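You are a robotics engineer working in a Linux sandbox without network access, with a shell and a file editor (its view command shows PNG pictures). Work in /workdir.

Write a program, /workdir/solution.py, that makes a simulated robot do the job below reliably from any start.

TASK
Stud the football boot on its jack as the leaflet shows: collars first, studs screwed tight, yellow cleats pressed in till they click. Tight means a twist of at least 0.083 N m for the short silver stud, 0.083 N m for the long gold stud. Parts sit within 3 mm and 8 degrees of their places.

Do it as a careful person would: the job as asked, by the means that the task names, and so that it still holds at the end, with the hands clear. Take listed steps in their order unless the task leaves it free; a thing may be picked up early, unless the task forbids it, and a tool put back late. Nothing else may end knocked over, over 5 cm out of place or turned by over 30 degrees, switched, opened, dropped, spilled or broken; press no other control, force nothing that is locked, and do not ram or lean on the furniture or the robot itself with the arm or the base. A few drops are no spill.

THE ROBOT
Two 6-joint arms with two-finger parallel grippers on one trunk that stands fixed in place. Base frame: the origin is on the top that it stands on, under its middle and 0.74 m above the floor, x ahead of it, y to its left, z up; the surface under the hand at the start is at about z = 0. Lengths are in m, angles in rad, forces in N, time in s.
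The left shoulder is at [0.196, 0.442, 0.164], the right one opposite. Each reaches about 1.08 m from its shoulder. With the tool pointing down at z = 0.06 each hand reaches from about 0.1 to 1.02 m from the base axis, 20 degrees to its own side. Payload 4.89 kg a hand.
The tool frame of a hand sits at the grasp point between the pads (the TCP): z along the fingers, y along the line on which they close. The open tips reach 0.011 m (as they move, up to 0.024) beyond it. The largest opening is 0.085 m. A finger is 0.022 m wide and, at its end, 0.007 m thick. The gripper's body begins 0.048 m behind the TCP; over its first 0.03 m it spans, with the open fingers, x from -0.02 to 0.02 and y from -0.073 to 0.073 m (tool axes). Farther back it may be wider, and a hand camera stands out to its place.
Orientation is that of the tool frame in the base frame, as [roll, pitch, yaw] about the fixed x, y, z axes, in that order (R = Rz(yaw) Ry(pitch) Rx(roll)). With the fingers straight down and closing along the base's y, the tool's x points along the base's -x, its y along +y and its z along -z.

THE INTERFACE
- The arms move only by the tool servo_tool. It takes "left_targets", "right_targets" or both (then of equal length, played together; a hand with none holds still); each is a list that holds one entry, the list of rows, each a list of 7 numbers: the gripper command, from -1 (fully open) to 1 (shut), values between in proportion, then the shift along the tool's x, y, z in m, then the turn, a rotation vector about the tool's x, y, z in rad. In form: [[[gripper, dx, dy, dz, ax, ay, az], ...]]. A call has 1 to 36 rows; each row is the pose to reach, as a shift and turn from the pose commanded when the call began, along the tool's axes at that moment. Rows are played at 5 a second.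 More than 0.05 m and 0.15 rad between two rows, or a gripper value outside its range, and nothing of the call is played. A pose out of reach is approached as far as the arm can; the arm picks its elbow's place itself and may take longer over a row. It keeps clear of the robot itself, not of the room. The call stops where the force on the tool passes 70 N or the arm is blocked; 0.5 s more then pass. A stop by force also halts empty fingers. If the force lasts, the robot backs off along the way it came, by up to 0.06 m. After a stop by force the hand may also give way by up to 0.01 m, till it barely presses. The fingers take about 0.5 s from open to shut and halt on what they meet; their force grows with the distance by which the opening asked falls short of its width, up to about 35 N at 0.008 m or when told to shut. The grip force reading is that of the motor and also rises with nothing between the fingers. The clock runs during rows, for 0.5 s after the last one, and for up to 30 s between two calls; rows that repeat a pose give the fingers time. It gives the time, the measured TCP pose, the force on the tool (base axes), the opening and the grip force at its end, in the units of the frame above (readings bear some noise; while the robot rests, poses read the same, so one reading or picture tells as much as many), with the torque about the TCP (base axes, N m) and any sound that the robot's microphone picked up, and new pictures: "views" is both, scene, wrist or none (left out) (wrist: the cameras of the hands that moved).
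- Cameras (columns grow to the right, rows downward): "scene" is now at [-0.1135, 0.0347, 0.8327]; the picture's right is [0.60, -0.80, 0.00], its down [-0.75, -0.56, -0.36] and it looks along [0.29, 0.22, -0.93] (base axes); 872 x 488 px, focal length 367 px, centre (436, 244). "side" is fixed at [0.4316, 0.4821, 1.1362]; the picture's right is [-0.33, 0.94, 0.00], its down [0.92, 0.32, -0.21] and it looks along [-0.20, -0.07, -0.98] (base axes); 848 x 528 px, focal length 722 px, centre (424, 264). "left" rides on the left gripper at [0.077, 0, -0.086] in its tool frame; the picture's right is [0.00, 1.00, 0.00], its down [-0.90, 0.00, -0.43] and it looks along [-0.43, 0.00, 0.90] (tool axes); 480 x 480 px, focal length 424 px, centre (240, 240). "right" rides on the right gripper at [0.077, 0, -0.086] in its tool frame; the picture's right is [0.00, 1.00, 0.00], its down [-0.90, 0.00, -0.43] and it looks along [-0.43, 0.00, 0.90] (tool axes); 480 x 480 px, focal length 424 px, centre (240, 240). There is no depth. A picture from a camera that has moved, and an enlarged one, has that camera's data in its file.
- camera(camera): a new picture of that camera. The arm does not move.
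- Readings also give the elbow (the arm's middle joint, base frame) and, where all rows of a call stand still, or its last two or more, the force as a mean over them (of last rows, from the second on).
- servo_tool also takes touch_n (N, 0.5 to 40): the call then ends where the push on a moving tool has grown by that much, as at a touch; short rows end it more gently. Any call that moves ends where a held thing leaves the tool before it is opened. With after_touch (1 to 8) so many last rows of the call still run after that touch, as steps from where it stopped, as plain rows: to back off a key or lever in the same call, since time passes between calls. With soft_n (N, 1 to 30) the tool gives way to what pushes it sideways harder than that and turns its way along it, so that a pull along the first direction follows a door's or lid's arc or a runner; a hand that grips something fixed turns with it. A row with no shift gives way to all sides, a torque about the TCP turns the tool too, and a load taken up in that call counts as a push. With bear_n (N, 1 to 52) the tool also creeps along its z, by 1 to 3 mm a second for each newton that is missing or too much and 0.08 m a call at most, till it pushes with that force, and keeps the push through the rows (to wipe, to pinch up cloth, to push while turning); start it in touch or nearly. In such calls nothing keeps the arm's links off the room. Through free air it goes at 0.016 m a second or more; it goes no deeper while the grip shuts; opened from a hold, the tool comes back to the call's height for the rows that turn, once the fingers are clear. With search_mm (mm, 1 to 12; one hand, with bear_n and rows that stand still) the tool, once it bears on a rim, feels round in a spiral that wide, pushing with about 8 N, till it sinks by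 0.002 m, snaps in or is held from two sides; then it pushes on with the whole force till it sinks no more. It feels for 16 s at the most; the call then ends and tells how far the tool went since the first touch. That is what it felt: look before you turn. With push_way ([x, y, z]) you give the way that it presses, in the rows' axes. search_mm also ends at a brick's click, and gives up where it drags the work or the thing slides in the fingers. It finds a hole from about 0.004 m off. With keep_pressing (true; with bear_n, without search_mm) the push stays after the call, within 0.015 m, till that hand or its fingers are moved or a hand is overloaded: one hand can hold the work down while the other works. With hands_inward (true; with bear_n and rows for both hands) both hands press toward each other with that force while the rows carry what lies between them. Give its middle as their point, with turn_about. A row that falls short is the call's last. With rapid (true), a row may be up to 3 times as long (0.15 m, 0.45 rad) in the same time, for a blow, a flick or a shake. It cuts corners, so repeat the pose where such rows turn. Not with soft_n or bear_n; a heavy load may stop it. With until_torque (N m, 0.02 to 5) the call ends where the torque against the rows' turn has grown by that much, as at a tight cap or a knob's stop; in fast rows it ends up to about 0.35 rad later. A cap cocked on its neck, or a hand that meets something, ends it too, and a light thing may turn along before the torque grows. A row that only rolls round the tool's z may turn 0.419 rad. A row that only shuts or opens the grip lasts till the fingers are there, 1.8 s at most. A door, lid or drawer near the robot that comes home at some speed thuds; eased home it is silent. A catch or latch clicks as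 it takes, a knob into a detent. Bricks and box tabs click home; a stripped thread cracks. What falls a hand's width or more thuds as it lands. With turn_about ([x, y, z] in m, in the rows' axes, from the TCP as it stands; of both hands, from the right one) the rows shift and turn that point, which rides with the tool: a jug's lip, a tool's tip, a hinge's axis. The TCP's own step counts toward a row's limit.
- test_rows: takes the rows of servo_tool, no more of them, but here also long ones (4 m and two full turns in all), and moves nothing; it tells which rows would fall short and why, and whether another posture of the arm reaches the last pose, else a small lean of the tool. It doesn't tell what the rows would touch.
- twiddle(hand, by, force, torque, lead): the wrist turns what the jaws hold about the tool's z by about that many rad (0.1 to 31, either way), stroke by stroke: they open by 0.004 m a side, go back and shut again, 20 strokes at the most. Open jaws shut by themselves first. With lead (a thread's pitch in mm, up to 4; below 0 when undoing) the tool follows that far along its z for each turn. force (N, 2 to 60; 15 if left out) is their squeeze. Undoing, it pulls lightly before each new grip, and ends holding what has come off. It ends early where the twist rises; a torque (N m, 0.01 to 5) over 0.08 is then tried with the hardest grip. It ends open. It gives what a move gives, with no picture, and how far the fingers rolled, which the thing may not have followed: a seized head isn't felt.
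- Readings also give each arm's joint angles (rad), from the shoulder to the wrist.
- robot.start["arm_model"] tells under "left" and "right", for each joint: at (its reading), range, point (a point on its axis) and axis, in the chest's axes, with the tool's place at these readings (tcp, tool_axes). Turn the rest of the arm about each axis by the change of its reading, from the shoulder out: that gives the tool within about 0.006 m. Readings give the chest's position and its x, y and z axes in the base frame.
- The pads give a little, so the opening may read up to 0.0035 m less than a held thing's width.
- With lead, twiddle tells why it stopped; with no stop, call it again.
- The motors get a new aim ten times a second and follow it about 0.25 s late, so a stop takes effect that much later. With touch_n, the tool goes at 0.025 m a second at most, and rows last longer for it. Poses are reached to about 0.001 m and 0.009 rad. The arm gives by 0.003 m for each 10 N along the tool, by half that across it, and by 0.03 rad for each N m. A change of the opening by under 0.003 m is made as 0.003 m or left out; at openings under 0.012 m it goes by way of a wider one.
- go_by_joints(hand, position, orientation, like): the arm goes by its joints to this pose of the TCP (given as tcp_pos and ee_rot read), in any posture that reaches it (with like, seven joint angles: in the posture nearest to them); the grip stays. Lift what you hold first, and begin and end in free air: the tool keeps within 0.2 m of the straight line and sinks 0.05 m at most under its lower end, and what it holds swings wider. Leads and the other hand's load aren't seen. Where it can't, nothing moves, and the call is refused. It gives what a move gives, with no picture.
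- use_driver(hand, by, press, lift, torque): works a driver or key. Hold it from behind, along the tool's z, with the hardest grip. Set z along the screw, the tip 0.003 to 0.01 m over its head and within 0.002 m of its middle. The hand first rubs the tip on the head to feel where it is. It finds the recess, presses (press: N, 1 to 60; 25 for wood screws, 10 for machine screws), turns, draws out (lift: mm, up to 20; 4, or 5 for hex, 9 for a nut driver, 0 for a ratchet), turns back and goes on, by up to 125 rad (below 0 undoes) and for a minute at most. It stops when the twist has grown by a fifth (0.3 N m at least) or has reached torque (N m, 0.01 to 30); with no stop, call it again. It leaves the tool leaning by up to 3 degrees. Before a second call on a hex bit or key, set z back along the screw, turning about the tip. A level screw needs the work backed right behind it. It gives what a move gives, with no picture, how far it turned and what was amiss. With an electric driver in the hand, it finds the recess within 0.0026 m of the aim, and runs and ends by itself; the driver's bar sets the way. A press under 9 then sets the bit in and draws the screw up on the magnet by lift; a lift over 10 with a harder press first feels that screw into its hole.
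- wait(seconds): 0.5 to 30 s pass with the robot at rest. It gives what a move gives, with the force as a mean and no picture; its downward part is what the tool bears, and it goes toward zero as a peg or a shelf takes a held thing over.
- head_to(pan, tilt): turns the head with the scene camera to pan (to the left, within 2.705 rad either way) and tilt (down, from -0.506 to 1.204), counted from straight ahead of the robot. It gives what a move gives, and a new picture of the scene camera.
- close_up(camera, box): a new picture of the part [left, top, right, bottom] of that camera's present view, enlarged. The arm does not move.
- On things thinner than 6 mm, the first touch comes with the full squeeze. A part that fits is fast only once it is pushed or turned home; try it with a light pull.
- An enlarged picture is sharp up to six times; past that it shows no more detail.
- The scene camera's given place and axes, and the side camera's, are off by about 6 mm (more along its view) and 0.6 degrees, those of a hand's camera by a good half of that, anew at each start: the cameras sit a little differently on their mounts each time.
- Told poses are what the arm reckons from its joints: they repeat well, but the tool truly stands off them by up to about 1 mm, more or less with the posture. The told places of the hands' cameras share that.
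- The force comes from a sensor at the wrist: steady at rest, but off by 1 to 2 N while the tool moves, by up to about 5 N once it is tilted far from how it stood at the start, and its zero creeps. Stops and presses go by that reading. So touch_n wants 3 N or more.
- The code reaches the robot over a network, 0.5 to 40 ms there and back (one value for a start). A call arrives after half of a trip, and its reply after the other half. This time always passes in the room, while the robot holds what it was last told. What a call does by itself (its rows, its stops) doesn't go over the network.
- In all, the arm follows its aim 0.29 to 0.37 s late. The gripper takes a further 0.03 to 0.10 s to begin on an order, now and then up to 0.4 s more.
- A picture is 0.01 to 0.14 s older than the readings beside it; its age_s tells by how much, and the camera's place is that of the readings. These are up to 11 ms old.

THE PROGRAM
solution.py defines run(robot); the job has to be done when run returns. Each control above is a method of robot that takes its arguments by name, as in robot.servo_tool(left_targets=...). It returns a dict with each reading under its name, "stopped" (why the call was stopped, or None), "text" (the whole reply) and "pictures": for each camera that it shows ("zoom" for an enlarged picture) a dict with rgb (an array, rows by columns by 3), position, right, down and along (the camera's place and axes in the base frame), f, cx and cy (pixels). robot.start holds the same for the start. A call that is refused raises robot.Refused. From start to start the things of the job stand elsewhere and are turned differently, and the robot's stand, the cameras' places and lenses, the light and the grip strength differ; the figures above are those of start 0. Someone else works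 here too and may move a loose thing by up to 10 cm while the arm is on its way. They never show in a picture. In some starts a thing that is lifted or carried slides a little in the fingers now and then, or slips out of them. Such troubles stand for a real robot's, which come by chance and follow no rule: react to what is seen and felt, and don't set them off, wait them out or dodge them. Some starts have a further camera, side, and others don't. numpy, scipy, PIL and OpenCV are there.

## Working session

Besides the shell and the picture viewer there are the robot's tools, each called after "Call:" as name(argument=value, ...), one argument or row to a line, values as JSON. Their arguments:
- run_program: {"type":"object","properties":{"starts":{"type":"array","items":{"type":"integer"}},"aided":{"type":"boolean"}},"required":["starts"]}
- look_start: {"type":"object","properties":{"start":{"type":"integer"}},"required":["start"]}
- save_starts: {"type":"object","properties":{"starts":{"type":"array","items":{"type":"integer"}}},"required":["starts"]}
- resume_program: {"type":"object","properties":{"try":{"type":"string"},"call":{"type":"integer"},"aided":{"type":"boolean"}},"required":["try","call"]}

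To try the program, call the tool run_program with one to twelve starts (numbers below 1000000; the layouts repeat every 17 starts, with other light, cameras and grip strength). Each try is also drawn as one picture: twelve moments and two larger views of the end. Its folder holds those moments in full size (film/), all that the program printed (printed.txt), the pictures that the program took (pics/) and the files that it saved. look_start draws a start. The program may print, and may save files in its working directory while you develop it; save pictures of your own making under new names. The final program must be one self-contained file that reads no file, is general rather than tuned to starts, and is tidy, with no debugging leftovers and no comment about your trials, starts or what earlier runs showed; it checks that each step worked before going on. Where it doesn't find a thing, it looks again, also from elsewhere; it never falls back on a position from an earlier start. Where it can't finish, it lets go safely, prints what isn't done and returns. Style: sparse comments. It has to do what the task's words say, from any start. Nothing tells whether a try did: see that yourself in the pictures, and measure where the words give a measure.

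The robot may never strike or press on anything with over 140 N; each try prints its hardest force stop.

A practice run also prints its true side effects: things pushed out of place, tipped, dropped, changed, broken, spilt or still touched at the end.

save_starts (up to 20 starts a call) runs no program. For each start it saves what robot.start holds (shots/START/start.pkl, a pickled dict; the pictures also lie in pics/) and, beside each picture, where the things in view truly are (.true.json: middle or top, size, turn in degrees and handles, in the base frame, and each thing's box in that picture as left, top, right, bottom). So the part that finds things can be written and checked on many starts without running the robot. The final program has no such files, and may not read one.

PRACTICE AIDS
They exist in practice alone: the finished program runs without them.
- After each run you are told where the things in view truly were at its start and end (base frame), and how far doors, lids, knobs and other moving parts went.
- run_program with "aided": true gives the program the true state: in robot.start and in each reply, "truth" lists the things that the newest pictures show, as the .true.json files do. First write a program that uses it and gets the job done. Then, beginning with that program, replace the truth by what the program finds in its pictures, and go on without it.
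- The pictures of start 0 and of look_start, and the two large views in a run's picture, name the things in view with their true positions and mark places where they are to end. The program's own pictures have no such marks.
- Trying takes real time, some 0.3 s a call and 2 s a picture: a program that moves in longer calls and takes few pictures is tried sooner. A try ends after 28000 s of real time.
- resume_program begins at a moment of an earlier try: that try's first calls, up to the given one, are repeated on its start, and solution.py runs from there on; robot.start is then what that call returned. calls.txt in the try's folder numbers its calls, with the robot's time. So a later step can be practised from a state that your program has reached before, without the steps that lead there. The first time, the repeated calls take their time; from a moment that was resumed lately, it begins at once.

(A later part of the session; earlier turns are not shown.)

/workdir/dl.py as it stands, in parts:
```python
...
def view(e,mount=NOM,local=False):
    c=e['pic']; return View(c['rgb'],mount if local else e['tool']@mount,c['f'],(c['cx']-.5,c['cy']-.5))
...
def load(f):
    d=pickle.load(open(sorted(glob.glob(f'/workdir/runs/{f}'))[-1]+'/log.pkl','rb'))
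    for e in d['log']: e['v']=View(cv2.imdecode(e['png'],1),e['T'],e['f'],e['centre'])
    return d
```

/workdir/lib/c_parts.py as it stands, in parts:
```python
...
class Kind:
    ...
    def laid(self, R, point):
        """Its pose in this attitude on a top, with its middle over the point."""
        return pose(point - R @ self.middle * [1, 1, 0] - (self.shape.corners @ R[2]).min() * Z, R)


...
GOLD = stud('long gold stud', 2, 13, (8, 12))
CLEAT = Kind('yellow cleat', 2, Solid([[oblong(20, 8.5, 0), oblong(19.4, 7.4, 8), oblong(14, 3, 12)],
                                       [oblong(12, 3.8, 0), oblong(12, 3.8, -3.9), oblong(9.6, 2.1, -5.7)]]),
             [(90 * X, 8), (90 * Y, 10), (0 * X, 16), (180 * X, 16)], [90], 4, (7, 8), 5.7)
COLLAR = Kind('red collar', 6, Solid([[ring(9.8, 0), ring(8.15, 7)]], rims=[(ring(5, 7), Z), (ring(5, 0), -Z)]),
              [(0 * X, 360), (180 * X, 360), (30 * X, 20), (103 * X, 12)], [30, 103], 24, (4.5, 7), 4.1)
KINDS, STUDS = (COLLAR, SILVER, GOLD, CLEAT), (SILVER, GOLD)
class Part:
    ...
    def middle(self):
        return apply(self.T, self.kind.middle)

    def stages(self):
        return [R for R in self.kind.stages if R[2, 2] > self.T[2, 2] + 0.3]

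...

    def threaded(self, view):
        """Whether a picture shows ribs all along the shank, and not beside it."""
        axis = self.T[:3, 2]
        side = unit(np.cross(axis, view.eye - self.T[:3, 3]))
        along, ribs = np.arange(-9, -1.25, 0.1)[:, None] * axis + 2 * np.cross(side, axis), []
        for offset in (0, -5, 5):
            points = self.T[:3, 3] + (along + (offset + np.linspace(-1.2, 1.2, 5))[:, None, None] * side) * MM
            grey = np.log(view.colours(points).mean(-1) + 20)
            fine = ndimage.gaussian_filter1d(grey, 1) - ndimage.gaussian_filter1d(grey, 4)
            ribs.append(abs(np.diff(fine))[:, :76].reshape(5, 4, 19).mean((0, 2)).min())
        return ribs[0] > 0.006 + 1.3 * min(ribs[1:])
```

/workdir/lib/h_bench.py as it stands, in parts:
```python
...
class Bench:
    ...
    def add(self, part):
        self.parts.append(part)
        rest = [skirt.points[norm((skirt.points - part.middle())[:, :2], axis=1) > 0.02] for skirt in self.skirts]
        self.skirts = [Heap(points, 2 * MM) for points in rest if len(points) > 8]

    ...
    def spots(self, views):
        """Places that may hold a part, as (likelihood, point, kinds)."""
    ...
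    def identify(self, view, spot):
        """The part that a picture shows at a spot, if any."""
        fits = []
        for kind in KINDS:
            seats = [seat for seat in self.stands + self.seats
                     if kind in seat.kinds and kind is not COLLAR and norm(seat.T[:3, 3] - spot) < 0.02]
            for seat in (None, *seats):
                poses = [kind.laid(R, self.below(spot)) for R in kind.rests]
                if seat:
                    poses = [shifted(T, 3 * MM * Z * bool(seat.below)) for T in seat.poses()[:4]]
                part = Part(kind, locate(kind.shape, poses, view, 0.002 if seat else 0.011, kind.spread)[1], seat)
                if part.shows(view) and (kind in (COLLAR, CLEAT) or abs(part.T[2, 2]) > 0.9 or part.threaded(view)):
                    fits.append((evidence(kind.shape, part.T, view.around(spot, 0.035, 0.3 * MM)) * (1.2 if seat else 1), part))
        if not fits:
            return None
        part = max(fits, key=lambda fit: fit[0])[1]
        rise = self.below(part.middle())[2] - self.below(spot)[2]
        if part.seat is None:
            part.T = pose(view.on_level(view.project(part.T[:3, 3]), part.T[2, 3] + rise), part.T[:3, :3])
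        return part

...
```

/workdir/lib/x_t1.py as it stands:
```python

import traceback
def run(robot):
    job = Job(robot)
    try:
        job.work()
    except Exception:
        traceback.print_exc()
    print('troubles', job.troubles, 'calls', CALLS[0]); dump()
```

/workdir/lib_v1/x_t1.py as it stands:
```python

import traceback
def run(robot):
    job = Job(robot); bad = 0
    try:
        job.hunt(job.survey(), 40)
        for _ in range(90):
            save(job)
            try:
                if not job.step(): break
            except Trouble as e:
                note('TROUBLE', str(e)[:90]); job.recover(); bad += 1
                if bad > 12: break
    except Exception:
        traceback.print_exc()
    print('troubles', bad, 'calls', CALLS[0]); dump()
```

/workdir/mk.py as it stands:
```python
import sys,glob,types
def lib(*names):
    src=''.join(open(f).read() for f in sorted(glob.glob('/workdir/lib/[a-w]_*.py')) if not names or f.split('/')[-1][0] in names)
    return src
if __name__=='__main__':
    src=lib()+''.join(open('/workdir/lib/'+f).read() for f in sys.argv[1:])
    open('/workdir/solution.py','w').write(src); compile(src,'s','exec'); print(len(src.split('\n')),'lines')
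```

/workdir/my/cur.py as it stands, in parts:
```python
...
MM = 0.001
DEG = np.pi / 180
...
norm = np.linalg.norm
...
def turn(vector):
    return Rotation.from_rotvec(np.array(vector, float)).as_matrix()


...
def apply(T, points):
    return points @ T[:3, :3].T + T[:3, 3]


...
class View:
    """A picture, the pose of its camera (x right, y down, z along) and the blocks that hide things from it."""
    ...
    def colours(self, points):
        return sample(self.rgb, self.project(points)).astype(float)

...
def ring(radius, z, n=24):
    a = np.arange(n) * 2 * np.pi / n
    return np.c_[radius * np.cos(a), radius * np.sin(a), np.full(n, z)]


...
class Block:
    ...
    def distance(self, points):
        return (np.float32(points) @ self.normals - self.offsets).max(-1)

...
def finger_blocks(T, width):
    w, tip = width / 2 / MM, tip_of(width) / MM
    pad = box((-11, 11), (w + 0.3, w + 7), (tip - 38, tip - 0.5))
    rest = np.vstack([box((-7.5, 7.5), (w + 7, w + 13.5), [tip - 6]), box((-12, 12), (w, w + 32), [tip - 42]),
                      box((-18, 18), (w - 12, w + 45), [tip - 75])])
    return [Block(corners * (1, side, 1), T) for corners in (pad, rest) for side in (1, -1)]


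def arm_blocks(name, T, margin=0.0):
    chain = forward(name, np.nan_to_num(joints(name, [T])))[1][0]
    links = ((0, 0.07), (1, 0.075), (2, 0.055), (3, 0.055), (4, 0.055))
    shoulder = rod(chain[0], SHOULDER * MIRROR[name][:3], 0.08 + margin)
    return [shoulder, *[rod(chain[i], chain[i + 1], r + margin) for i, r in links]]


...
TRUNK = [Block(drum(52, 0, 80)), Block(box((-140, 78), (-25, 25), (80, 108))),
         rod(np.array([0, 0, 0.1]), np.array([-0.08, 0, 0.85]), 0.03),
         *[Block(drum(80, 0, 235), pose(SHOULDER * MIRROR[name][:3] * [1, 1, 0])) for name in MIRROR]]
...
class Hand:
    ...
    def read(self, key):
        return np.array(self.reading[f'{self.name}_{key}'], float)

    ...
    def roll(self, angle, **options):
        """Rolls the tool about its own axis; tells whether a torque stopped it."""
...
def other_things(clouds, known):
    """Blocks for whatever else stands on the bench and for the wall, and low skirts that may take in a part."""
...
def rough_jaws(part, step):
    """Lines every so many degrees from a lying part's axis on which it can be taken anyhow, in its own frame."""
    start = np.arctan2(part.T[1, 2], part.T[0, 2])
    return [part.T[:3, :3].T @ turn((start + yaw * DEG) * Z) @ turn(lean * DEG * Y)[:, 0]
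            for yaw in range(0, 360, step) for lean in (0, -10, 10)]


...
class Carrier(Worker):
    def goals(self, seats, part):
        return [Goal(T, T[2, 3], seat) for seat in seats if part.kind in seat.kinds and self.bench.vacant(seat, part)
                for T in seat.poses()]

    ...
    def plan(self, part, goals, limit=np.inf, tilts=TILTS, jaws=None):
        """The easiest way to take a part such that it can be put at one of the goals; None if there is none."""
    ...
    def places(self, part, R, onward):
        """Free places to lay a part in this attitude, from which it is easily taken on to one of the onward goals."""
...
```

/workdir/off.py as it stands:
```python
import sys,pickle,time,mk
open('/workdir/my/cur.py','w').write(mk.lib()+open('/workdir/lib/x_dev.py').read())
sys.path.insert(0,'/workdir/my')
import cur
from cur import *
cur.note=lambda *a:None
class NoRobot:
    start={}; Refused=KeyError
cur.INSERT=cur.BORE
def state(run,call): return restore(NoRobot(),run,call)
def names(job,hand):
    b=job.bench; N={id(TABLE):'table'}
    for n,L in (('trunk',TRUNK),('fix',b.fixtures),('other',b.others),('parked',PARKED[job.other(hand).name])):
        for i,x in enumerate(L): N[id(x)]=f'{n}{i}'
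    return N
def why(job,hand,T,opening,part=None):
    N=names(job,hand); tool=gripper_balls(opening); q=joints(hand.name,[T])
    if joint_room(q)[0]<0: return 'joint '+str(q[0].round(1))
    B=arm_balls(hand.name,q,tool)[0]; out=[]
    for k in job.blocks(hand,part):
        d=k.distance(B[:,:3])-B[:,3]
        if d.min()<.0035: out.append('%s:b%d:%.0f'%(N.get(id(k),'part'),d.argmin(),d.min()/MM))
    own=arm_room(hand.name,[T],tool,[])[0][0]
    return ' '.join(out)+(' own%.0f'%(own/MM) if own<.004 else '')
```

```bash
cd /workdir; cat > ed.py <<'E'
def sub(p,a,b):
    s=open('/workdir/lib/'+p).read(); assert s.count(a)>=1,(p,a); open('/workdir/lib/'+p,'w').write(s.replace(a,b))
E
python3 - <<'E'
from ed import sub
sub('c_parts.py','''    def threaded(self, view):
''','''    def like_stud(self, view):
        """Whether a picture shows what tells a loose stud from a bolt, a peg or a knot in the wood."""
        return self.T[2, 2] < -0.9 or (self.cornered if self.T[2, 2] > 0.9 else self.threaded)(view)

    def cornered(self, view):
        """Whether a picture shows the six corners round the dome."""
        top = self.kind.shape.corners[norm(self.kind.shape.corners[:, :2], axis=1) > 7 * MM, 2].max()
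        grey = np.log(view.colours(apply(self.T, ring(6.9 * MM, top, 72))) + 20).mean(1).reshape(6, 12)
        flats = grey[:, 5:8].mean(1)
        return abs(np.median(grey[:, [11, 0, 1]].mean(1) - (flats + np.roll(flats, 1)) / 2)) > 0.28

    def threaded(self, view):
''')
sub('h_bench.py',"(kind in (COLLAR, CLEAT) or abs(part.T[2, 2]) > 0.9 or part.threaded(view))","(seat or kind not in STUDS or part.like_stud(view))")
E
cat > t4.py <<'E'
from off import *
import dl, glob, os
for run in sys.argv[1:]:
    d=dl.load(run); W=[e for e in d['log'] if e['box'] is None and e['call']<85]
    b=state(run,sorted(int(f.split('_')[-1][:-4]) for f in glob.glob(f'runs/{run}/state_*.pkl'))[1]).bench
    views=[View(e['v'].rgb,e['T'],e['f'],e['centre'],finger_blocks(e['tool'],.085)+arm_blocks(e['hand'],e['tool'])+TRUNK) for e in W][:len(W)//3*3]
    clouds=pickle.load(open(f'my/clouds_{run}.pkl','rb'))
    b.others,b.skirts=other_things(clouds,[*TRUNK,*b.fixtures]); b.parts=[]
    truth={(t['name'],*t['centre']) for e in W for t in e['truth'] or [] if 'stud' in t['name'] or 'cleat' in t['name']}
    S=sorted(b.spots([v for i,v in enumerate(views) if i%3!=1]),key=lambda s:-s[0]); out=[]
    for s,p,k in S[:60]:
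        t=[t for t in truth if norm(p-t[1:])<.013]
        out.append('%.2f%s%s%s'%(s,k[0].name[0],'*' if t else '','W' if any(x.distance(p[None])[0]<0 for x in b.skirts) else ''))
    print(run,' '.join(out))
    if run.endswith('20'):
        P=Part(GOLD,GOLD.laid(turn((13+90)*DEG*Z)@turn(90*DEG*X),np.array([.347,-.381,0]))); print([round(k.distance(P.middle()[None])[0]/MM) for k in b.skirts]); b.add(P); print([round(k.distance(P.middle()[None])[0]/MM) for k in b.skirts])
        job=state(run,state(run,0) and sorted(int(f.split('_')[-1][:-4]) for f in glob.glob(f'runs/{run}/state_*.pkl'))[1]); job.bench=b
        g=job.places(P,GOLD.stages[0],job.goals(b.stands,P)); pl=job.plan(P,job.goals(b.stands,P)); print(pl and pl.cost, len(g)); pl=job.plan(P,g); print(pl and pl.cost)
E
python3 t4.py 023_start20 023_start21 023_start17
```

```text
023_start20 2.06l* 1.95r* 1.89l* 1.40s 1.38r* 1.29r* 1.29r* 1.29r* 1.28r* 1.26l* 1.26s 1.23s* 1.21s* 1.16s* 0.93s* 0.81s* 0.78s*W 0.77s 0.75s 0.73s* 0.72s 0.72s 0.71s* 0.70s* 0.65s* 0.61l*W 0.55s 0.51s 0.50s 0.50s* 0.50s 0.49s 0.49s 0.49s 0.48sW 0.47s 0.47s 0.47s 0.46s 0.46s 0.46lW 0.45s 0.45s 0.45s 0.44s 0.44s 0.43s 0.43s 0.43s 0.43s 0.43s 0.42s 0.42s 0.41s 0.41s 0.41s 0.40s 0.40s 0.40s 0.40s
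[-8, 178, 184]
[18, 178, 184]
None 40
None
023_start21 3.33l* 2.24l* 2.22r* 1.99l* 1.44r* 1.40r* 1.35r* 1.31r* 1.28s 1.24r* 1.08s* 1.07s 0.99s* 0.97s* 0.96s* 0.95s* 0.88l* 0.86s* 0.84s* 0.82s* 0.77s* 0.77lW 0.75s* 0.75s 0.73s* 0.66s 0.59s 0.55sW 0.55s 0.52s 0.51s 0.49s 0.49s 0.49s 0.48s 0.47s 0.47s 0.45s 0.45s 0.45s 0.44s 0.43s 0.42s 0.42s 0.42s 0.42s 0.41l 0.40sW 0.40s 0.40s 0.40s 0.40s 0.40s* 0.40l 0.39s 0.39s 0.39s 0.38l 0.38s 0.38r*
023_start17 2.36l* 2.20r* 2.19l* 1.49r* 1.49r* 1.47r* 1.43r* 1.42r 1.42r 1.41r 1.41s 1.41r* 1.36s 1.35r 1.22s 1.21l* 1.20s* 1.16s* 1.13l 1.08l 1.07r 1.05s* 1.04s* 1.04s* 0.98s* 0.95s* 0.79s* 0.77s* 0.77s* 0.77s 0.74s* 0.74l* 0.73s 0.70s 0.70s 0.67s 0.63s 0.57s 0.56s 0.54r 0.53s 0.53s 0.51s 0.51s 0.51s 0.50s 0.50s 0.50s 0.50s 0.49s 0.49s 0.49s 0.49s 0.47s 0.46s 0.44s 0.44s 0.44s* 0.44s 0.43s
```

```bash
cd /workdir; cat >> t4.py <<'E'
        for flip in (0,180):
            b.parts=[]; P=Part(GOLD,GOLD.laid(turn((13+90+flip)*DEG*Z)@turn(90*DEG*X),np.array([.347,-.381,0]))); b.add(P)
            g=job.places(P,P.T[:3,:3],job.goals(b.stands,P))
            print(flip,len(g),[(lambda pl: pl and (round(pl.cost,1),pl.hand.name,round(pl.width/MM)))(job.plan(P,g,**w)) for w in ({},dict(jaws=rough_jaws(P,180)),dict(jaws=rough_jaws(P,15)))])
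E
python3 t4.py 023_start20 | tail -2
```

```text
0 40 [None, (np.float64(3.8), 'right', 27), (np.float64(3.3), 'right', 27)]
180 40 [None, (np.float64(3.6), 'right', 27), (np.float64(3.6), 'right', 27)]
```

```bash
cd /workdir; python3 mk.py x_dev.py x_t1.py
```

```text
1937 lines
```

Call:
run_program(
  starts=[23,24,25,26,27,28,29,30,31,32,33,37],
  aided=true,
)

```text
start 23: the program ran to its end; ended at 2365 s after 1554 calls; force stops 0; side effects: none; picture: runs/024_start23/film.png
truly, at the start (base frame, m): red stud collar middle [0.306, 0.404, 0.012], turned -92.0 degrees; red stud collar middle [0.308, 0.452, 0.012], turned -97.0 degrees; red stud collar middle [0.306, 0.491, 0.012], turned -83.0 degrees; red stud collar middle [0.345, 0.39, 0.02], turned -90.0 degrees; red stud collar middle [0.345, 0.44, 0.02], turned -90.0 degrees; red stud collar middle [0.345, 0.49, 0.02], turned -90.0 degrees; short silver stud middle [0.286, 0.098, 0.006], turned 74.0 degrees; short silver stud middle [0.239, 0.127, 0.006], turned -64.0 degrees; short silver stud middle [0.135, 0.005, 0.006], turned -78.0 degrees; short silver stud middle [0.208, 0.061, 0.006], turned -43.0 degrees; long gold stud middle [0.403, 0.092, 0.006], turned -122.0 degrees; long gold stud middle [0.588, -0.049, 0.006], turned -27.0 degrees; yellow cleat middle [0.45, 0.034, 0.004], turned 79.0 degrees; yellow cleat middle [0.366, -0.156, 0.004], turned -46.0 degrees; leaflet middle [0.59, 0.219, 0.133], turned -89.0 degrees
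truly, at the end (base frame, m): red stud collar middle [0.379, 0.124, 0.122], turned 127.0 degrees; red stud collar middle [0.381, 0.174, 0.122], turned -41.0 degrees; red stud collar middle [0.336, 0.124, 0.122], turned -161.0 degrees; red stud collar middle [0.338, 0.284, 0.122], turned -49.0 degrees; red stud collar middle [0.329, 0.174, 0.122], turned -6.0 degrees; red stud collar middle [0.372, 0.284, 0.122], turned -113.0 degrees; short silver stud middle [0.329, 0.174, 0.125], turned 159.0 degrees; short silver stud middle [0.336, 0.124, 0.125], turned 118.0 degrees; short silver stud middle [0.379, 0.124, 0.125], turned 29.0 degrees; short silver stud middle [0.381, 0.174, 0.125], turned 131.0 degrees; long gold stud middle [0.338, 0.284, 0.128], turned -151.0 degrees; long gold stud middle [0.372, 0.284, 0.128], turned 85.0 degrees; yellow cleat middle [0.356, 0.149, 0.121], turned -90.0 degrees; yellow cleat middle [0.359, 0.094, 0.121], turned -90.0 degrees
The boot is studded.
troubles 1 calls 1554

start 24: the program ran to its end; ended at 3040 s after 1627 calls; force stops 0; side effects: none; picture: runs/024_start24/film.png
truly, at the start (base frame, m): red stud collar middle [0.285, 0.19, 0.02], turned -90.0 degrees; red stud collar middle [0.299, 0.234, 0.016], turned -125.0 degrees; red stud collar middle [0.305, 0.289, 0.012], turned -87.0 degrees; red stud collar middle [0.345, 0.19, 0.02], turned -90.0 degrees; red stud collar middle [0.345, 0.24, 0.02], turned -90.0 degrees; red stud collar middle [0.345, 0.29, 0.02], turned -90.0 degrees; short silver stud middle [0.212, -0.116, 0.006], turned 57.0 degrees; short silver stud middle [0.423, -0.424, 0.006], turned -72.0 degrees; short silver stud middle [0.188, -0.344, 0.006], turned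 -48.0 degrees; short silver stud middle [0.215, 0.014, 0.006], turned 163.0 degrees; long gold stud middle [0.125, -0.154, 0.006], turned -24.0 degrees; long gold stud middle [0.547, -0.272, 0.006], turned 92.0 degrees; yellow cleat middle [0.467, -0.204, 0.004], turned -136.0 degrees; yellow cleat middle [0.302, -0.113, 0.004], turned -85.0 degrees; leaflet middle [0.564, 0.096, 0.133], turned -93.0 degrees
truly, at the end (base frame, m): red stud collar middle [0.372, 0.084, 0.122], turned -111.0 degrees; red stud collar middle [0.378, -0.076, 0.122], turned 159.0 degrees; red stud collar middle [0.335, -0.076, 0.122], turned -5.0 degrees; red stud collar middle [0.338, 0.084, 0.122], turned -56.0 degrees; red stud collar middle [0.329, -0.026, 0.122], turned -21.0 degrees; red stud collar middle [0.381, -0.026, 0.122], turned -6.0 degrees; short silver stud middle [0.335, -0.076, 0.125], turned -8.0 degrees; short silver stud middle [0.378, -0.076, 0.125], turned -8.0 degrees; short silver stud middle [0.329, -0.026, 0.125], turned 112.0 degrees; short silver stud middle [0.381, -0.026, 0.125], turned -64.0 degrees; long gold stud middle [0.338, 0.084, 0.132], turned 83.0 degrees; long gold stud middle [0.372, 0.084, 0.128], turned 147.0 degrees; yellow cleat middle [0.406, -0.215, 0.019], turned -91.0 degrees; yellow cleat middle [0.404, -0.265, 0.019], turned -90.0 degrees
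Not done: 1 of 2 long gold studs, 2 of 2 yellow cleats
troubles 32 calls 1627

start 25: the program ran to its end; ended at 3260 s after 2071 calls; force stops 1, the hardest at 70 N; side effects: none; picture: runs/024_start25/film.png
truly, at the start (base frame, m): red stud collar middle [0.332, 0.354, 0.016], turned -95.0 degrees; red stud collar middle [0.335, 0.39, 0.02], turned -90.0 degrees; red stud collar middle [0.348, 0.442, 0.016], turned -90.0 degrees; red stud collar middle [0.395, 0.34, 0.02], turned -90.0 degrees; red stud collar middle [0.376, 0.383, 0.012], turned -73.0 degrees; red stud collar middle [0.395, 0.44, 0.02], turned -90.0 degrees; short silver stud middle [0.209, 0.091, 0.006], turned 10.0 degrees; short silver stud middle [0.283, -0.237, 0.006], turned -43.0 degrees; short silver stud middle [0.275, -0.195, 0.006], turned 87.0 degrees; short silver stud middle [0.355, -0.189, 0.006], turned -107.0 degrees; long gold stud middle [0.223, -0.173, 0.006], turned 8.0 degrees; long gold stud middle [0.511, -0.194, 0.006], turned 165.0 degrees; yellow cleat middle [0.542, -0.016, 0.004], turned 115.0 degrees; yellow cleat middle [0.619, -0.067, 0.004], turned 152.0 degrees; leaflet middle [0.586, 0.238, 0.133], turned -97.0 degrees
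truly, at the end (base frame, m): red stud collar middle [0.386, 0.074, 0.122], turned -89.0 degrees; red stud collar middle [0.431, 0.124, 0.122], turned -14.0 degrees; red stud collar middle [0.38, 0.124, 0.122], turned -5.0 degrees; red stud collar middle [0.388, 0.234, 0.122], turned -65.0 degrees; red stud collar middle [0.428, 0.074, 0.122], turned 177.0 degrees; red stud collar middle [0.422, 0.234, 0.122], turned -120.0 degrees; short silver stud middle [0.429, 0.074, 0.125], turned 70.0 degrees; short silver stud middle [0.379, 0.124, 0.125], turned -170.0 degrees; short silver stud middle [0.386, 0.074, 0.125], turned -4.0 degrees; short silver stud middle [0.431, 0.124, 0.125], turned 72.0 degrees; long gold stud middle [0.388, 0.234, 0.128], turned 161.0 degrees; long gold stud middle [0.422, 0.234, 0.128], turned 27.0 degrees; yellow cleat middle [0.409, 0.044, 0.121], turned -90.0 degrees; yellow cleat middle [0.406, 0.099, 0.121], turned 90.0 degrees
solution.py:1375: RuntimeWarning: invalid value encountered in arccos
  note('found', part.kind.name[:7], part.middle() / MM, 'lean', np.arccos(part.T[2, 2]) / DEG, bool(part.seat))
The boot is studded.
troubles 12 calls 2071

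start 26: the program ran to its end; ended at 1926 s after 1136 calls; force stops 0; side effects: none; picture: runs/024_start26/film.png
truly, at the start (base frame, m): red stud collar middle [0.355, 0.395, 0.012], turned -85.0 degrees; red stud collar middle [0.335, 0.44, 0.02], turned -90.0 degrees; red stud collar middle [0.353, 0.48, 0.012], turned -86.0 degrees; red stud collar middle [0.395, 0.39, 0.02], turned -90.0 degrees; red stud collar middle [0.399, 0.453, 0.016], turned -90.0 degrees; red stud collar middle [0.395, 0.49, 0.02], turned -90.0 degrees; short silver stud middle [0.34, 0.17, 0.006], turned 163.0 degrees; short silver stud middle [0.205, -0.118, 0.006], turned 141.0 degrees; short silver stud middle [0.57, -0.094, 0.006], turned 176.0 degrees; short silver stud middle [0.209, -0.005, 0.006], turned 76.0 degrees; long gold stud middle [0.507, -0.156, 0.006], turned 1.0 degrees; long gold stud middle [0.466, 0.098, 0.006], turned -119.0 degrees; yellow cleat middle [0.512, -0.106, 0.004], turned -35.0 degrees; yellow cleat middle [0.503, -0.055, 0.004], turned 25.0 degrees; leaflet middle [0.621, 0.192, 0.133], turned -94.0 degrees; small brush wheel middle [0.395, -0.255, 0.017], turned -90.0 degrees
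truly, at the end (base frame, m): red stud collar middle [0.428, 0.124, 0.122], turned -110.0 degrees; red stud collar middle [0.379, 0.174, 0.122], turned -55.0 degrees; red stud collar middle [0.386, 0.124, 0.122], turned -154.0 degrees; red stud collar middle [0.388, 0.284, 0.122], turned -146.0 degrees; red stud collar middle [0.431, 0.174, 0.122], turned -78.0 degrees; red stud collar middle [0.422, 0.284, 0.122], turned -154.0 degrees; short silver stud middle [0.431, 0.174, 0.125], turned 118.0 degrees; short silver stud middle [0.429, 0.124, 0.125], turned 56.0 degrees; short silver stud middle [0.379, 0.174, 0.125], turned -4.0 degrees; short silver stud middle [0.386, 0.124, 0.125], turned 177.0 degrees; long gold stud middle [0.422, 0.284, 0.128], turned 87.0 degrees; long gold stud middle [0.388, 0.284, 0.128], turned -92.0 degrees; yellow cleat middle [0.406, 0.149, 0.121], turned -90.0 degrees; yellow cleat middle [0.409, 0.094, 0.121], turned -90.0 degrees
The boot is studded.
troubles 0 calls 1136

start 27: the program ran to its end; ended at 2355 s after 1387 calls; force stops 0; side effects: none; picture: runs/024_start27/film.png
truly, at the start (base frame, m): red stud collar middle [0.335, 0.49, 0.02], turned -90.0 degrees; red stud collar middle [0.349, 0.541, 0.016], turned -88.0 degrees; red stud collar middle [0.352, 0.585, 0.012], turned -91.0 degrees; red stud collar middle [0.397, 0.503, 0.016], turned -85.0 degrees; red stud collar middle [0.395, 0.538, 0.02], turned -88.0 degrees; red stud collar middle [0.393, 0.577, 0.016], turned -94.0 degrees; short silver stud middle [0.273, 0.409, 0.006], turned 66.0 degrees; short silver stud middle [0.632, 0.055, 0.006], turned -31.0 degrees; short silver stud middle [0.469, -0.064, 0.006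], turned -113.0 degrees; short silver stud middle [0.281, 0.258, 0.006], turned -120.0 degrees; long gold stud middle [0.386, -0.072, 0.006], turned -139.0 degrees; long gold stud middle [0.597, 0.003, 0.006], turned -36.0 degrees; yellow cleat middle [0.578, 0.101, 0.004], turned 150.0 degrees; yellow cleat middle [0.455, 0.035, 0.019], turned -90.0 degrees; small brush wheel middle [0.395, -0.155, 0.017], turned -90.0 degrees; steel flange middle [0.275, -0.18, 0.004], turned -90.0 degrees
truly, at the end (base frame, m): red stud collar middle [0.422, 0.384, 0.122], turned -125.0 degrees; red stud collar middle [0.379, 0.274, 0.122], turned -13.0 degrees; red stud collar middle [0.428, 0.224, 0.122], turned 9.0 degrees; red stud collar middle [0.385, 0.224, 0.122], turned -110.0 degrees; red stud collar middle [0.389, 0.384, 0.122], turned -37.0 degrees; red stud collar middle [0.431, 0.274, 0.122], turned -96.0 degrees; short silver stud middle [0.386, 0.224, 0.125], turned -5.0 degrees; short silver stud middle [0.431, 0.274, 0.125], turned -124.0 degrees; short silver stud middle [0.429, 0.224, 0.125], turned 117.0 degrees; short silver stud middle [0.379, 0.274, 0.125], turned -3.0 degrees; long gold stud middle [0.388, 0.384, 0.128], turned 134.0 degrees; long gold stud middle [0.422, 0.384, 0.128], turned 128.0 degrees; yellow cleat middle [0.409, 0.194, 0.121], turned -90.0 degrees; yellow cleat middle [0.406, 0.249, 0.121], turned 89.0 degrees
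The boot is studded.
troubles 3 calls 1387

start 28: the program ran to its end; ended at 2215 s after 1436 calls; force stops 0; side effects: none; picture: runs/024_start28/film.png
truly, at the start (base frame, m): red stud collar middle [0.339, 0.505, 0.015], turned -89.0 degrees; red stud collar middle [0.335, 0.54, 0.02], turned -90.0 degrees; red stud collar middle [0.335, 0.59, 0.02], turned -90.0 degrees; red stud collar middle [0.383, 0.504, 0.012], turned -81.0 degrees; red stud collar middle [0.395, 0.54, 0.02], turned -90.0 degrees; red stud collar middle [0.38, 0.579, 0.012], turned -95.0 degrees; short silver stud middle [0.288, -0.075, 0.006], turned -146.0 degrees; short silver stud middle [0.501, 0.265, 0.006], turned -65.0 degrees; short silver stud middle [0.161, 0.181, 0.006], turned -4.0 degrees; short silver stud middle [0.294, 0.343, 0.006], turned -19.0 degrees; long gold stud middle [0.583, 0.019, 0.006], turned 147.0 degrees; long gold stud middle [0.207, 0.065, 0.006], turned 88.0 degrees; yellow cleat middle [0.595, 0.089, 0.004], turned 57.0 degrees; yellow cleat middle [0.505, 0.081, 0.004], turned -49.0 degrees; small brush wheel middle [0.395, -0.155, 0.017], turned -90.0 degrees; rubber drum middle [0.465, -0.28, 0.03], turned -90.0 degrees
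truly, at the end (base frame, m): red stud collar middle [0.432, 0.274, 0.122], turned -80.0 degrees; red stud collar middle [0.379, 0.274, 0.122], turned -99.0 degrees; red stud collar middle [0.422, 0.384, 0.122], turned -100.0 degrees; red stud collar middle [0.428, 0.224, 0.122], turned -100.0 degrees; red stud collar middle [0.388, 0.384, 0.122], turned -172.0 degrees; red stud collar middle [0.386, 0.224, 0.122], turned 170.0 degrees; short silver stud middle [0.386, 0.224, 0.125], turned -77.0 degrees; short silver stud middle [0.431, 0.274, 0.125], turned -168.0 degrees; short silver stud middle [0.379, 0.274, 0.125], turned 115.0 degrees; short silver stud middle [0.429, 0.224, 0.125], turned 175.0 degrees; long gold stud middle [0.422, 0.384, 0.128], turned -153.0 degrees; long gold stud middle [0.388, 0.384, 0.128], turned -45.0 degrees; yellow cleat middle [0.406, 0.249, 0.121], turned -91.0 degrees
The boot is studded.
troubles 2 calls 1436

start 29: the program ran to its end; ended at 1568 s after 767 calls; force stops 0; side effects: none; picture: runs/024_start29/film.png
truly, at the start (base frame, m): red stud collar middle [0.235, 0.34, 0.02], turned -90.0 degrees; red stud collar middle [0.234, 0.391, 0.02], turned -89.0 degrees; red stud collar middle [0.235, 0.44, 0.02], turned -90.0 degrees; red stud collar middle [0.295, 0.34, 0.02], turned -90.0 degrees; red stud collar middle [0.276, 0.391, 0.012], turned -87.0 degrees; red stud collar middle [0.295, 0.44, 0.02], turned -90.0 degrees; short silver stud middle [0.394, 0.182, 0.006], turned -113.0 degrees; short silver stud middle [0.043, -0.095, 0.006], turned -16.0 degrees; short silver stud middle [0.443, -0.17, 0.006], turned 12.0 degrees; short silver stud middle [0.09, -0.201, 0.006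], turned 67.0 degrees; long gold stud middle [0.519, -0.093, 0.006], turned -85.0 degrees; long gold stud middle [0.377, 0.095, 0.006], turned -173.0 degrees; yellow cleat middle [0.451, -0.122, 0.004], turned 131.0 degrees; yellow cleat middle [0.374, 0.037, 0.004], turned 29.0 degrees; leaflet middle [0.531, 0.152, 0.133], turned -89.0 degrees
truly, at the end (base frame, m): red stud collar middle [0.331, 0.125, 0.122], turned 15.0 degrees; red stud collar middle [0.329, 0.074, 0.122], turned -149.0 degrees; red stud collar middle [0.279, 0.125, 0.122], turned -16.0 degrees; red stud collar middle [0.322, 0.234, 0.122], turned -120.0 degrees; red stud collar middle [0.286, 0.074, 0.122], turned -146.0 degrees; red stud collar middle [0.289, 0.234, 0.122], turned -91.0 degrees; short silver stud middle [0.282, 0.002, 0.006], turned -19.0 degrees; short silver stud middle [0.294, -0.09, 0.016], turned 32.0 degrees; short silver stud middle [0.234, -0.089, 0.016], turned -45.0 degrees; short silver stud middle [0.235, -0.139, 0.016], turned 91.0 degrees; long gold stud middle [0.295, -0.14, 0.019], turned -29.0 degrees; long gold stud middle [0.295, -0.04, 0.019], turned -30.0 degrees; yellow cleat middle [0.355, -0.065, 0.019], turned 90.0 degrees; yellow cleat middle [0.355, -0.115, 0.019], turned -89.0 degrees
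Not done: 4 of 4 short silver studs, 2 of 2 long gold studs, 2 of 2 yellow cleats
troubles 30 calls 767

start 30: the program ran to its end; ended at 2150 s after 1386 calls; force stops 0; side effects: none; picture: runs/024_start30/film.png
truly, at the start (base frame, m): red stud collar middle [0.337, 0.304, 0.016], turned -93.0 degrees; red stud collar middle [0.335, 0.34, 0.02], turned -90.0 degrees; red stud collar middle [0.35, 0.392, 0.016], turned -84.0 degrees; red stud collar middle [0.378, 0.291, 0.012], turned -93.0 degrees; red stud collar middle [0.382, 0.341, 0.016], turned -98.0 degrees; red stud collar middle [0.395, 0.39, 0.02], turned -90.0 degrees; short silver stud middle [0.274, -0.182, 0.006], turned 167.0 degrees; short silver stud middle [0.261, 0.077, 0.006], turned -151.0 degrees; short silver stud middle [0.282, 0.123, 0.006], turned 129.0 degrees; short silver stud middle [0.395, -0.27, 0.006], turned -53.0 degrees; long gold stud middle [0.349, 0.03, 0.006], turned 26.0 degrees; long gold stud middle [0.217, -0.231, 0.006], turned 72.0 degrees; yellow cleat middle [0.516, 0.009, 0.004], turned 36.0 degrees; yellow cleat middle [0.481, 0.065, 0.004], turned -88.0 degrees; leaflet middle [0.639, 0.1, 0.133], turned -90.0 degrees; small brush wheel middle [0.395, -0.355, 0.017], turned -90.0 degrees
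truly, at the end (base frame, m): red stud collar middle [0.379, 0.074, 0.122], turned -85.0 degrees; red stud collar middle [0.422, 0.184, 0.122], turned -42.0 degrees; red stud collar middle [0.431, 0.074, 0.122], turned -15.0 degrees; red stud collar middle [0.428, 0.024, 0.122], turned 172.0 degrees; red stud collar middle [0.385, 0.024, 0.122], turned -172.0 degrees; red stud collar middle [0.388, 0.184, 0.122], turned -94.0 degrees; short silver stud middle [0.429, 0.024, 0.125], turned 115.0 degrees; short silver stud middle [0.431, 0.074, 0.125], turned 174.0 degrees; short silver stud middle [0.379, 0.074, 0.125], turned 135.0 degrees; short silver stud middle [0.386, 0.024, 0.125], turned -155.0 degrees; long gold stud middle [0.422, 0.184, 0.128], turned 144.0 degrees; long gold stud middle [0.388, 0.184, 0.128], turned -153.0 degrees; yellow cleat middle [0.409, -0.006, 0.121], turned -89.0 degrees; yellow cleat middle [0.406, 0.049, 0.121], turned -91.0 degrees
The boot is studded.
troubles 1 calls 1386

start 31: the program ran to its end; ended at 721 s after 327 calls; force stops 0; side effects: none; picture: runs/024_start31/film.png
truly, at the start (base frame, m): red stud collar middle [0.235, 0.34, 0.02], turned -90.0 degrees; red stud collar middle [0.249, 0.376, 0.012], turned -86.0 degrees; red stud collar middle [0.251, 0.42, 0.012], turned -89.0 degrees; red stud collar middle [0.295, 0.34, 0.02], turned -90.0 degrees; red stud collar middle [0.295, 0.39, 0.02], turned -90.0 degrees; red stud collar middle [0.295, 0.44, 0.02], turned -90.0 degrees; short silver stud middle [0.086, -0.193, 0.006], turned -148.0 degrees; short silver stud middle [0.568, -0.108, 0.006], turned 180.0 degrees; short silver stud middle [0.142, 0.034, 0.006],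 turned -162.0 degrees; long gold stud middle [0.203, 0.169, 0.006], turned -93.0 degrees; long gold stud middle [0.351, 0.042, 0.006], turned 159.0 degrees; yellow cleat middle [0.371, 0.14, 0.004], turned -165.0 degrees; yellow cleat middle [0.407, 0.013, 0.004], turned -179.0 degrees; leaflet middle [0.543, 0.151, 0.133], turned -89.0 degrees
truly, at the end (base frame, m): red stud collar middle [0.235, 0.34, 0.02], turned -90.0 degrees; red stud collar middle [0.249, 0.376, 0.012], turned -86.0 degrees; red stud collar middle [0.251, 0.42, 0.012], turned -89.0 degrees; red stud collar middle [0.295, 0.34, 0.02], turned -90.0 degrees; red stud collar middle [0.295, 0.39, 0.02], turned -90.0 degrees; red stud collar middle [0.295, 0.44, 0.02], turned -90.0 degrees; short silver stud middle [0.295, -0.14, 0.016], turned -45.0 degrees; short silver stud middle [0.235, -0.14, 0.016], turned -46.0 degrees; short silver stud middle [0.234, -0.04, 0.016], turned -60.0 degrees; short silver stud middle [0.295, -0.091, 0.016], turned 164.0 degrees; long gold stud middle [0.235, -0.09, 0.019], turned 105.0 degrees; long gold stud middle [0.295, -0.04, 0.019], turned -14.0 degrees; yellow cleat middle [0.371, 0.14, 0.004], turned -165.0 degrees; yellow cleat middle [0.355, -0.066, 0.019], turned -90.0 degrees
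Not done: 6 of 6 red collars, 4 of 4 short silver studs, 2 of 2 long gold studs, 2 of 2 yellow cleats
troubles 30 calls 327

start 32: the program ran to its end; ended at 2097 s after 1232 calls; force stops 0; side effects: none; picture: runs/024_start32/film.png
truly, at the start (base frame, m): red stud collar middle [0.352, 0.293, 0.012], turned -84.0 degrees; red stud collar middle [0.335, 0.34, 0.02], turned -90.0 degrees; red stud collar middle [0.348, 0.39, 0.016], turned -89.0 degrees; red stud collar middle [0.395, 0.29, 0.02], turned -90.0 degrees; red stud collar middle [0.379, 0.352, 0.012], turned -96.0 degrees; red stud collar middle [0.395, 0.39, 0.02], turned -90.0 degrees; short silver stud middle [0.263, -0.178, 0.006], turned 78.0 degrees; short silver stud middle [0.239, 0.079, 0.006], turned 27.0 degrees; short silver stud middle [0.568, -0.262, 0.006], turned 133.0 degrees; short silver stud middle [0.612, -0.046, 0.006], turned 16.0 degrees; long gold stud middle [0.269, -0.051, 0.006], turned -85.0 degrees; long gold stud middle [0.407, -0.251, 0.006], turned -91.0 degrees; yellow cleat middle [0.634, -0.088, 0.004], turned -47.0 degrees; yellow cleat middle [0.524, -0.058, 0.004], turned 148.0 degrees; leaflet middle [0.597, 0.225, 0.133], turned -88.0 degrees; small brush wheel middle [0.395, -0.355, 0.017], turned -90.0 degrees
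truly, at the end (base frame, m): red stud collar middle [0.386, 0.024, 0.122], turned -1.0 degrees; red stud collar middle [0.379, 0.074, 0.122], turned -8.0 degrees; red stud collar middle [0.431, 0.074, 0.122], turned -9.0 degrees; red stud collar middle [0.388, 0.184, 0.122], turned -65.0 degrees; red stud collar middle [0.429, 0.024, 0.122], turned -177.0 degrees; red stud collar middle [0.422, 0.184, 0.122], turned -110.0 degrees; short silver stud middle [0.431, 0.074, 0.125], turned 176.0 degrees; short silver stud middle [0.385, 0.024, 0.125], turned 22.0 degrees; short silver stud middle [0.379, 0.074, 0.125], turned 50.0 degrees; short silver stud middle [0.428, 0.024, 0.125], turned 26.0 degrees; long gold stud middle [0.422, 0.184, 0.128], turned 26.0 degrees; long gold stud middle [0.388, 0.184, 0.128], turned 84.0 degrees; yellow cleat middle [0.409, -0.006, 0.121], turned 89.0 degrees; yellow cleat middle [0.406, 0.049, 0.121], turned -90.0 degrees
The boot is studded.
troubles 0 calls 1232

start 33: the program ran to its end; ended at 2005 s after 1229 calls; force stops 0; side effects: none; picture: runs/024_start33/film.png
truly, at the start (base frame, m): red stud collar middle [0.335, 0.44, 0.02], turned -90.0 degrees; red stud collar middle [0.335, 0.49, 0.02], turned -90.0 degrees; red stud collar middle [0.351, 0.527, 0.012], turned -88.0 degrees; red stud collar middle [0.395, 0.441, 0.02], turned -86.0 degrees; red stud collar middle [0.376, 0.487, 0.012], turned -116.0 degrees; red stud collar middle [0.395, 0.54, 0.02], turned -90.0 degrees; short silver stud middle [0.429, -0.095, 0.006], turned 116.0 degrees; short silver stud middle [0.228, -0.001, 0.006], turned 82.0 degrees; short silver stud middle [0.303, -0.113, 0.006], turned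 37.0 degrees; short silver stud middle [0.319, 0.213, 0.006], turned 54.0 degrees; long gold stud middle [0.183, -0.053, 0.006], turned -178.0 degrees; long gold stud middle [0.22, 0.052, 0.006], turned -54.0 degrees; yellow cleat middle [0.442, 0.126, 0.004], turned 60.0 degrees; yellow cleat middle [0.49, 0.2, 0.004], turned -166.0 degrees; leaflet middle [0.639, 0.25, 0.133], turned -90.0 degrees; small brush wheel middle [0.395, -0.205, 0.017], turned -90.0 degrees
truly, at the end (base frame, m): red stud collar middle [0.431, 0.224, 0.122], turned -67.0 degrees; red stud collar middle [0.379, 0.224, 0.122], turned -22.0 degrees; red stud collar middle [0.429, 0.174, 0.122], turned -63.0 degrees; red stud collar middle [0.388, 0.334, 0.122], turned -140.0 degrees; red stud collar middle [0.386, 0.174, 0.122], turned 163.0 degrees; red stud collar middle [0.422, 0.335, 0.122], turned -95.0 degrees; short silver stud middle [0.429, 0.174, 0.125], turned 56.0 degrees; short silver stud middle [0.431, 0.224, 0.125], turned -121.0 degrees; short silver stud middle [0.379, 0.224, 0.125], turned 114.0 degrees; short silver stud middle [0.386, 0.174, 0.125], turned 44.0 degrees; long gold stud middle [0.388, 0.334, 0.128], turned 146.0 degrees; long gold stud middle [0.422, 0.334, 0.128], turned 88.0 degrees; yellow cleat middle [0.406, 0.199, 0.121], turned -91.0 degrees; yellow cleat middle [0.409, 0.144, 0.121], turned -91.0 degrees
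The boot is studded.
troubles 1 calls 1229

start 37: the program ran to its end; ended at 2108 s after 1285 calls; force stops 0; side effects: none; picture: runs/024_start37/film.png
truly, at the start (base frame, m): red stud collar middle [0.285, 0.19, 0.02], turned -90.0 degrees; red stud collar middle [0.284, 0.241, 0.02], turned -86.0 degrees; red stud collar middle [0.285, 0.29, 0.02], turned -90.0 degrees; red stud collar middle [0.328, 0.186, 0.012], turned -87.0 degrees; red stud collar middle [0.326, 0.234, 0.012], turned -81.0 degrees; red stud collar middle [0.342, 0.277, 0.016], turned -83.0 degrees; short silver stud middle [0.102, -0.193, 0.006], turned -121.0 degrees; short silver stud middle [0.534, -0.278, 0.006], turned -20.0 degrees; short silver stud middle [0.188, -0.171, 0.006], turned -130.0 degrees; short silver stud middle [0.23, 0.014, 0.006], turned -121.0 degrees; long gold stud middle [0.347, -0.381, 0.006], turned 13.0 degrees; long gold stud middle [0.273, -0.044, 0.006], turned -86.0 degrees; yellow cleat middle [0.25, -0.135, 0.004], turned -47.0 degrees; yellow cleat middle [0.436, -0.045, 0.004], turned -164.0 degrees; leaflet middle [0.588, 0.019, 0.133], turned -88.0 degrees
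truly, at the end (base frame, m): red stud collar middle [0.338, 0.084, 0.122], turned -99.0 degrees; red stud collar middle [0.371, 0.084, 0.122], turned -145.0 degrees; red stud collar middle [0.381, -0.026, 0.122], turned 9.0 degrees; red stud collar middle [0.336, -0.076, 0.122], turned 176.0 degrees; red stud collar middle [0.329, -0.026, 0.122], turned -11.0 degrees; red stud collar middle [0.378, -0.076, 0.122], turned -89.0 degrees; short silver stud middle [0.329, -0.026, 0.125], turned -60.0 degrees; short silver stud middle [0.381, -0.026, 0.125], turned -47.0 degrees; short silver stud middle [0.335, -0.076, 0.125], turned 125.0 degrees; short silver stud middle [0.378, -0.076, 0.125], turned 128.0 degrees; long gold stud middle [0.338, 0.084, 0.128], turned 147.0 degrees; long gold stud middle [0.372, 0.084, 0.128], turned -93.0 degrees; yellow cleat middle [0.356, -0.051, 0.121], turned -90.0 degrees; yellow cleat middle [0.359, -0.106, 0.121], turned -91.0 degrees
The boot is studded.
troubles 1 calls 1285
```

```bash
cd /workdir; for s in 23 27 28 30 33 37 25; do echo == $s; grep -B1 TROUBLE runs/024_start$s/notes.txt | grep -v -e STATE -e '^--$'| cut -c1-120; done; for s in 23 24 25 26 27 28 30 32 33 37; do echo $s $(grep -E "screwed" runs/024_start$s/notes.txt | awk '{print $3,$4}' | head -8) $(grep pressed runs/024_start$s/notes.txt | awk '{print $3,$5}'); done
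```

```text
== 23
136 recheck yellow  [18.,1.,3.,11.,100.] [-2.3,3.5,0.] 3.16
136 TROUBLE a yellow cleat is not where it should be
== 27
103 recheck long go [14.,2.,-0.,5.,100.] [0.,-7.5,-0.] 3.22
103 TROUBLE a long gold stud is not where it should be
209 pick right cost 4.61 tilt 45.00 w 15.00 14.90 [-0.4,-1.5,1.8]
211 TROUBLE stopped in row 10 (right hand): the held thing left the tool; the commanded pose is now th
400 pick left cost 3.57 tilt 37.58 w 19.60 18.40 [-0.8,-1.1,0.4]
402 TROUBLE stopped in row 5 (left hand): the held thing left the tool; the commanded pose is now the 
== 28
131 --- short silver stud [161.5,180.6,6.5] direct 0
131 TROUBLE no free way
131 --- short silver stud [161.5,180.6,6.5] direct 0
131 TROUBLE no free way
== 30
251 recheck short s [10.,1.,2.,8.,100.] [8.5,-1.2,-0.] 7.70
251 TROUBLE a short silver stud is not where it should be
== 33
239 recheck short s [10.,1.,1.,8.,100.] [0.7,-2.5,-0.] 7.86
239 TROUBLE a short silver stud is not where it should be
== 37
246 pick right cost 3.28 tilt -20.00 w 27.00 0.00 [-1.3,-1.9,0.9]
246 TROUBLE the fingers shut on nothing
== 25
317 recheck short s [68.,20.,-4.,4.,95.] [-0.2,-0.5,-0.] 0.50
317 TROUBLE a short silver stud is not where it should be
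409 probe [0.,-1.3,0.] 12.92 [0.3,-0.,5.2]
413 TROUBLE stopped in row 4 (left hand): the force on the tool passed its limit at 70 N (the readings
546 probe [1.,-3.8,0.] 9.70 [0.6,-0.1,3.9]
547 TROUBLE a part does not go into its seat
982   set [0.1,-0.3,0.3] 5.40
986 TROUBLE a stud does not take the thread
1208   set [0.2,-0.4,0.4] 3.19
1212 TROUBLE a stud does not take the thread
1221 recheck short s [53.,14.,-5.,-2.,100.] [0.1,0.4,0.] 0.66
1221 TROUBLE a short silver stud is not where it should be
1284 probe [-3.3,2.,0.] 8.59 [0.3,0.7,2.7]
1285 TROUBLE a part does not go into its seat
1295 recheck short s [70.,22.,-9.,-2.,100.] [-0.,-0.5,-0.] 0.67
1295 TROUBLE a short silver stud is not where it should be
1357 probe [-2.7,2.8,0.] 9.25 [-0.4,0.6,3.3]
1358 TROUBLE a part does not go into its seat
1368 recheck short s [68.,20.,-10.,-0.,100.] [-0.,-0.5,-0.] 1.10
1368 TROUBLE a short silver stud is not where it should be
1431 probe [-0.9,3.8,0.] 9.20 [-0.5,0.5,2.6]
1432 TROUBLE a part does not go into its seat
1446 pick right cost 1.81 tilt 0.00 w 15.00 4.40 [0.2,0.5,0.5]
1448 TROUBLE stopped in row 6 (right hand): the held thing left the tool; the commanded pose is now the
23 [100.,80.,113.3] 37.79 [120.] 37.76 [150.] 37.74 [150.] 37.71 [106.7,136.7] 37.74 [143.3] 37.74 True [-2.9,4.3,21.3] True [-1.2,2.9,13.8]
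24 [120.] 37.80 [96.7,86.7,113.3] 37.87 [90.,96.7,106.7] 37.87 [90.,96.7,123.3] 37.86 [120.] 37.72
25 [130.] 37.80 [143.3] 37.75 [143.3] 37.77 [130.] 37.80 [143.3] 37.76 [133.3] 37.74 True [-2.8,-2.5,12.8] True [-3.1,-0.7,13.6]
26 [113.3] 37.78 [140.] 37.74 [126.7] 37.79 [110.] 37.73 [123.3] 37.76 [140.] 37.74 True [-5.6,3.2,13.9] True [-5.8,2.7,25.7]
27 [133.3] 38.30 [140.] 37.77 [136.7] 37.77 [126.7] 37.80 [146.7] 37.72 [106.7,153.3] 37.82 True [-6.7,-1.1,27.3] True [-8.9,1.1,28.2]
28 [96.7,93.3,126.7] 37.83 [120.] 37.74 [113.3] 37.77 [100.,106.7,90.] 37.76 [113.3] 37.71 [83.3,116.7] 37.77 True [-7.1,2.1,25.2] True [-3.8,0.9,17.5]
30 [123.3] 37.69 [83.3,93.3,133.3] 37.80 [96.7,90.,93.3] 37.76 [106.7,73.3,76.7] 37.81 [86.7,93.3,93.3] 37.78 [76.7,100.,86.7] 37.76 True [-3.1,1.7,14.1] True [-4.9,2.4,22.5]
32 [103.3,100.,106.7] 37.89 [96.7,93.3,110.] 37.81 [126.7] 37.80 [116.7] 37.81 [116.7] 37.77 [103.3,113.3] 37.81 True [-4.9,3.2,23.4] True [-6.2,2.6,25.3]
33 [113.3] 37.74 [100.,120.] 37.83 [106.7,113.3] 37.76 [113.3] 37.79 [133.3] 37.74 [120.] 37.83 True [-0.5,0.8,9.3] True [-3.1,0.1,12.4]
37 [110.] 37.71 [103.3,83.3,90.] 37.70 [80.,96.7,113.3] 38.09 [90.,86.7,90.] 37.81 [80.,93.3,126.7] 37.71 [90.,110.] 37.73 True [-4.1,-4.5,20.] True [-3.3,-1.4,12.4]
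```

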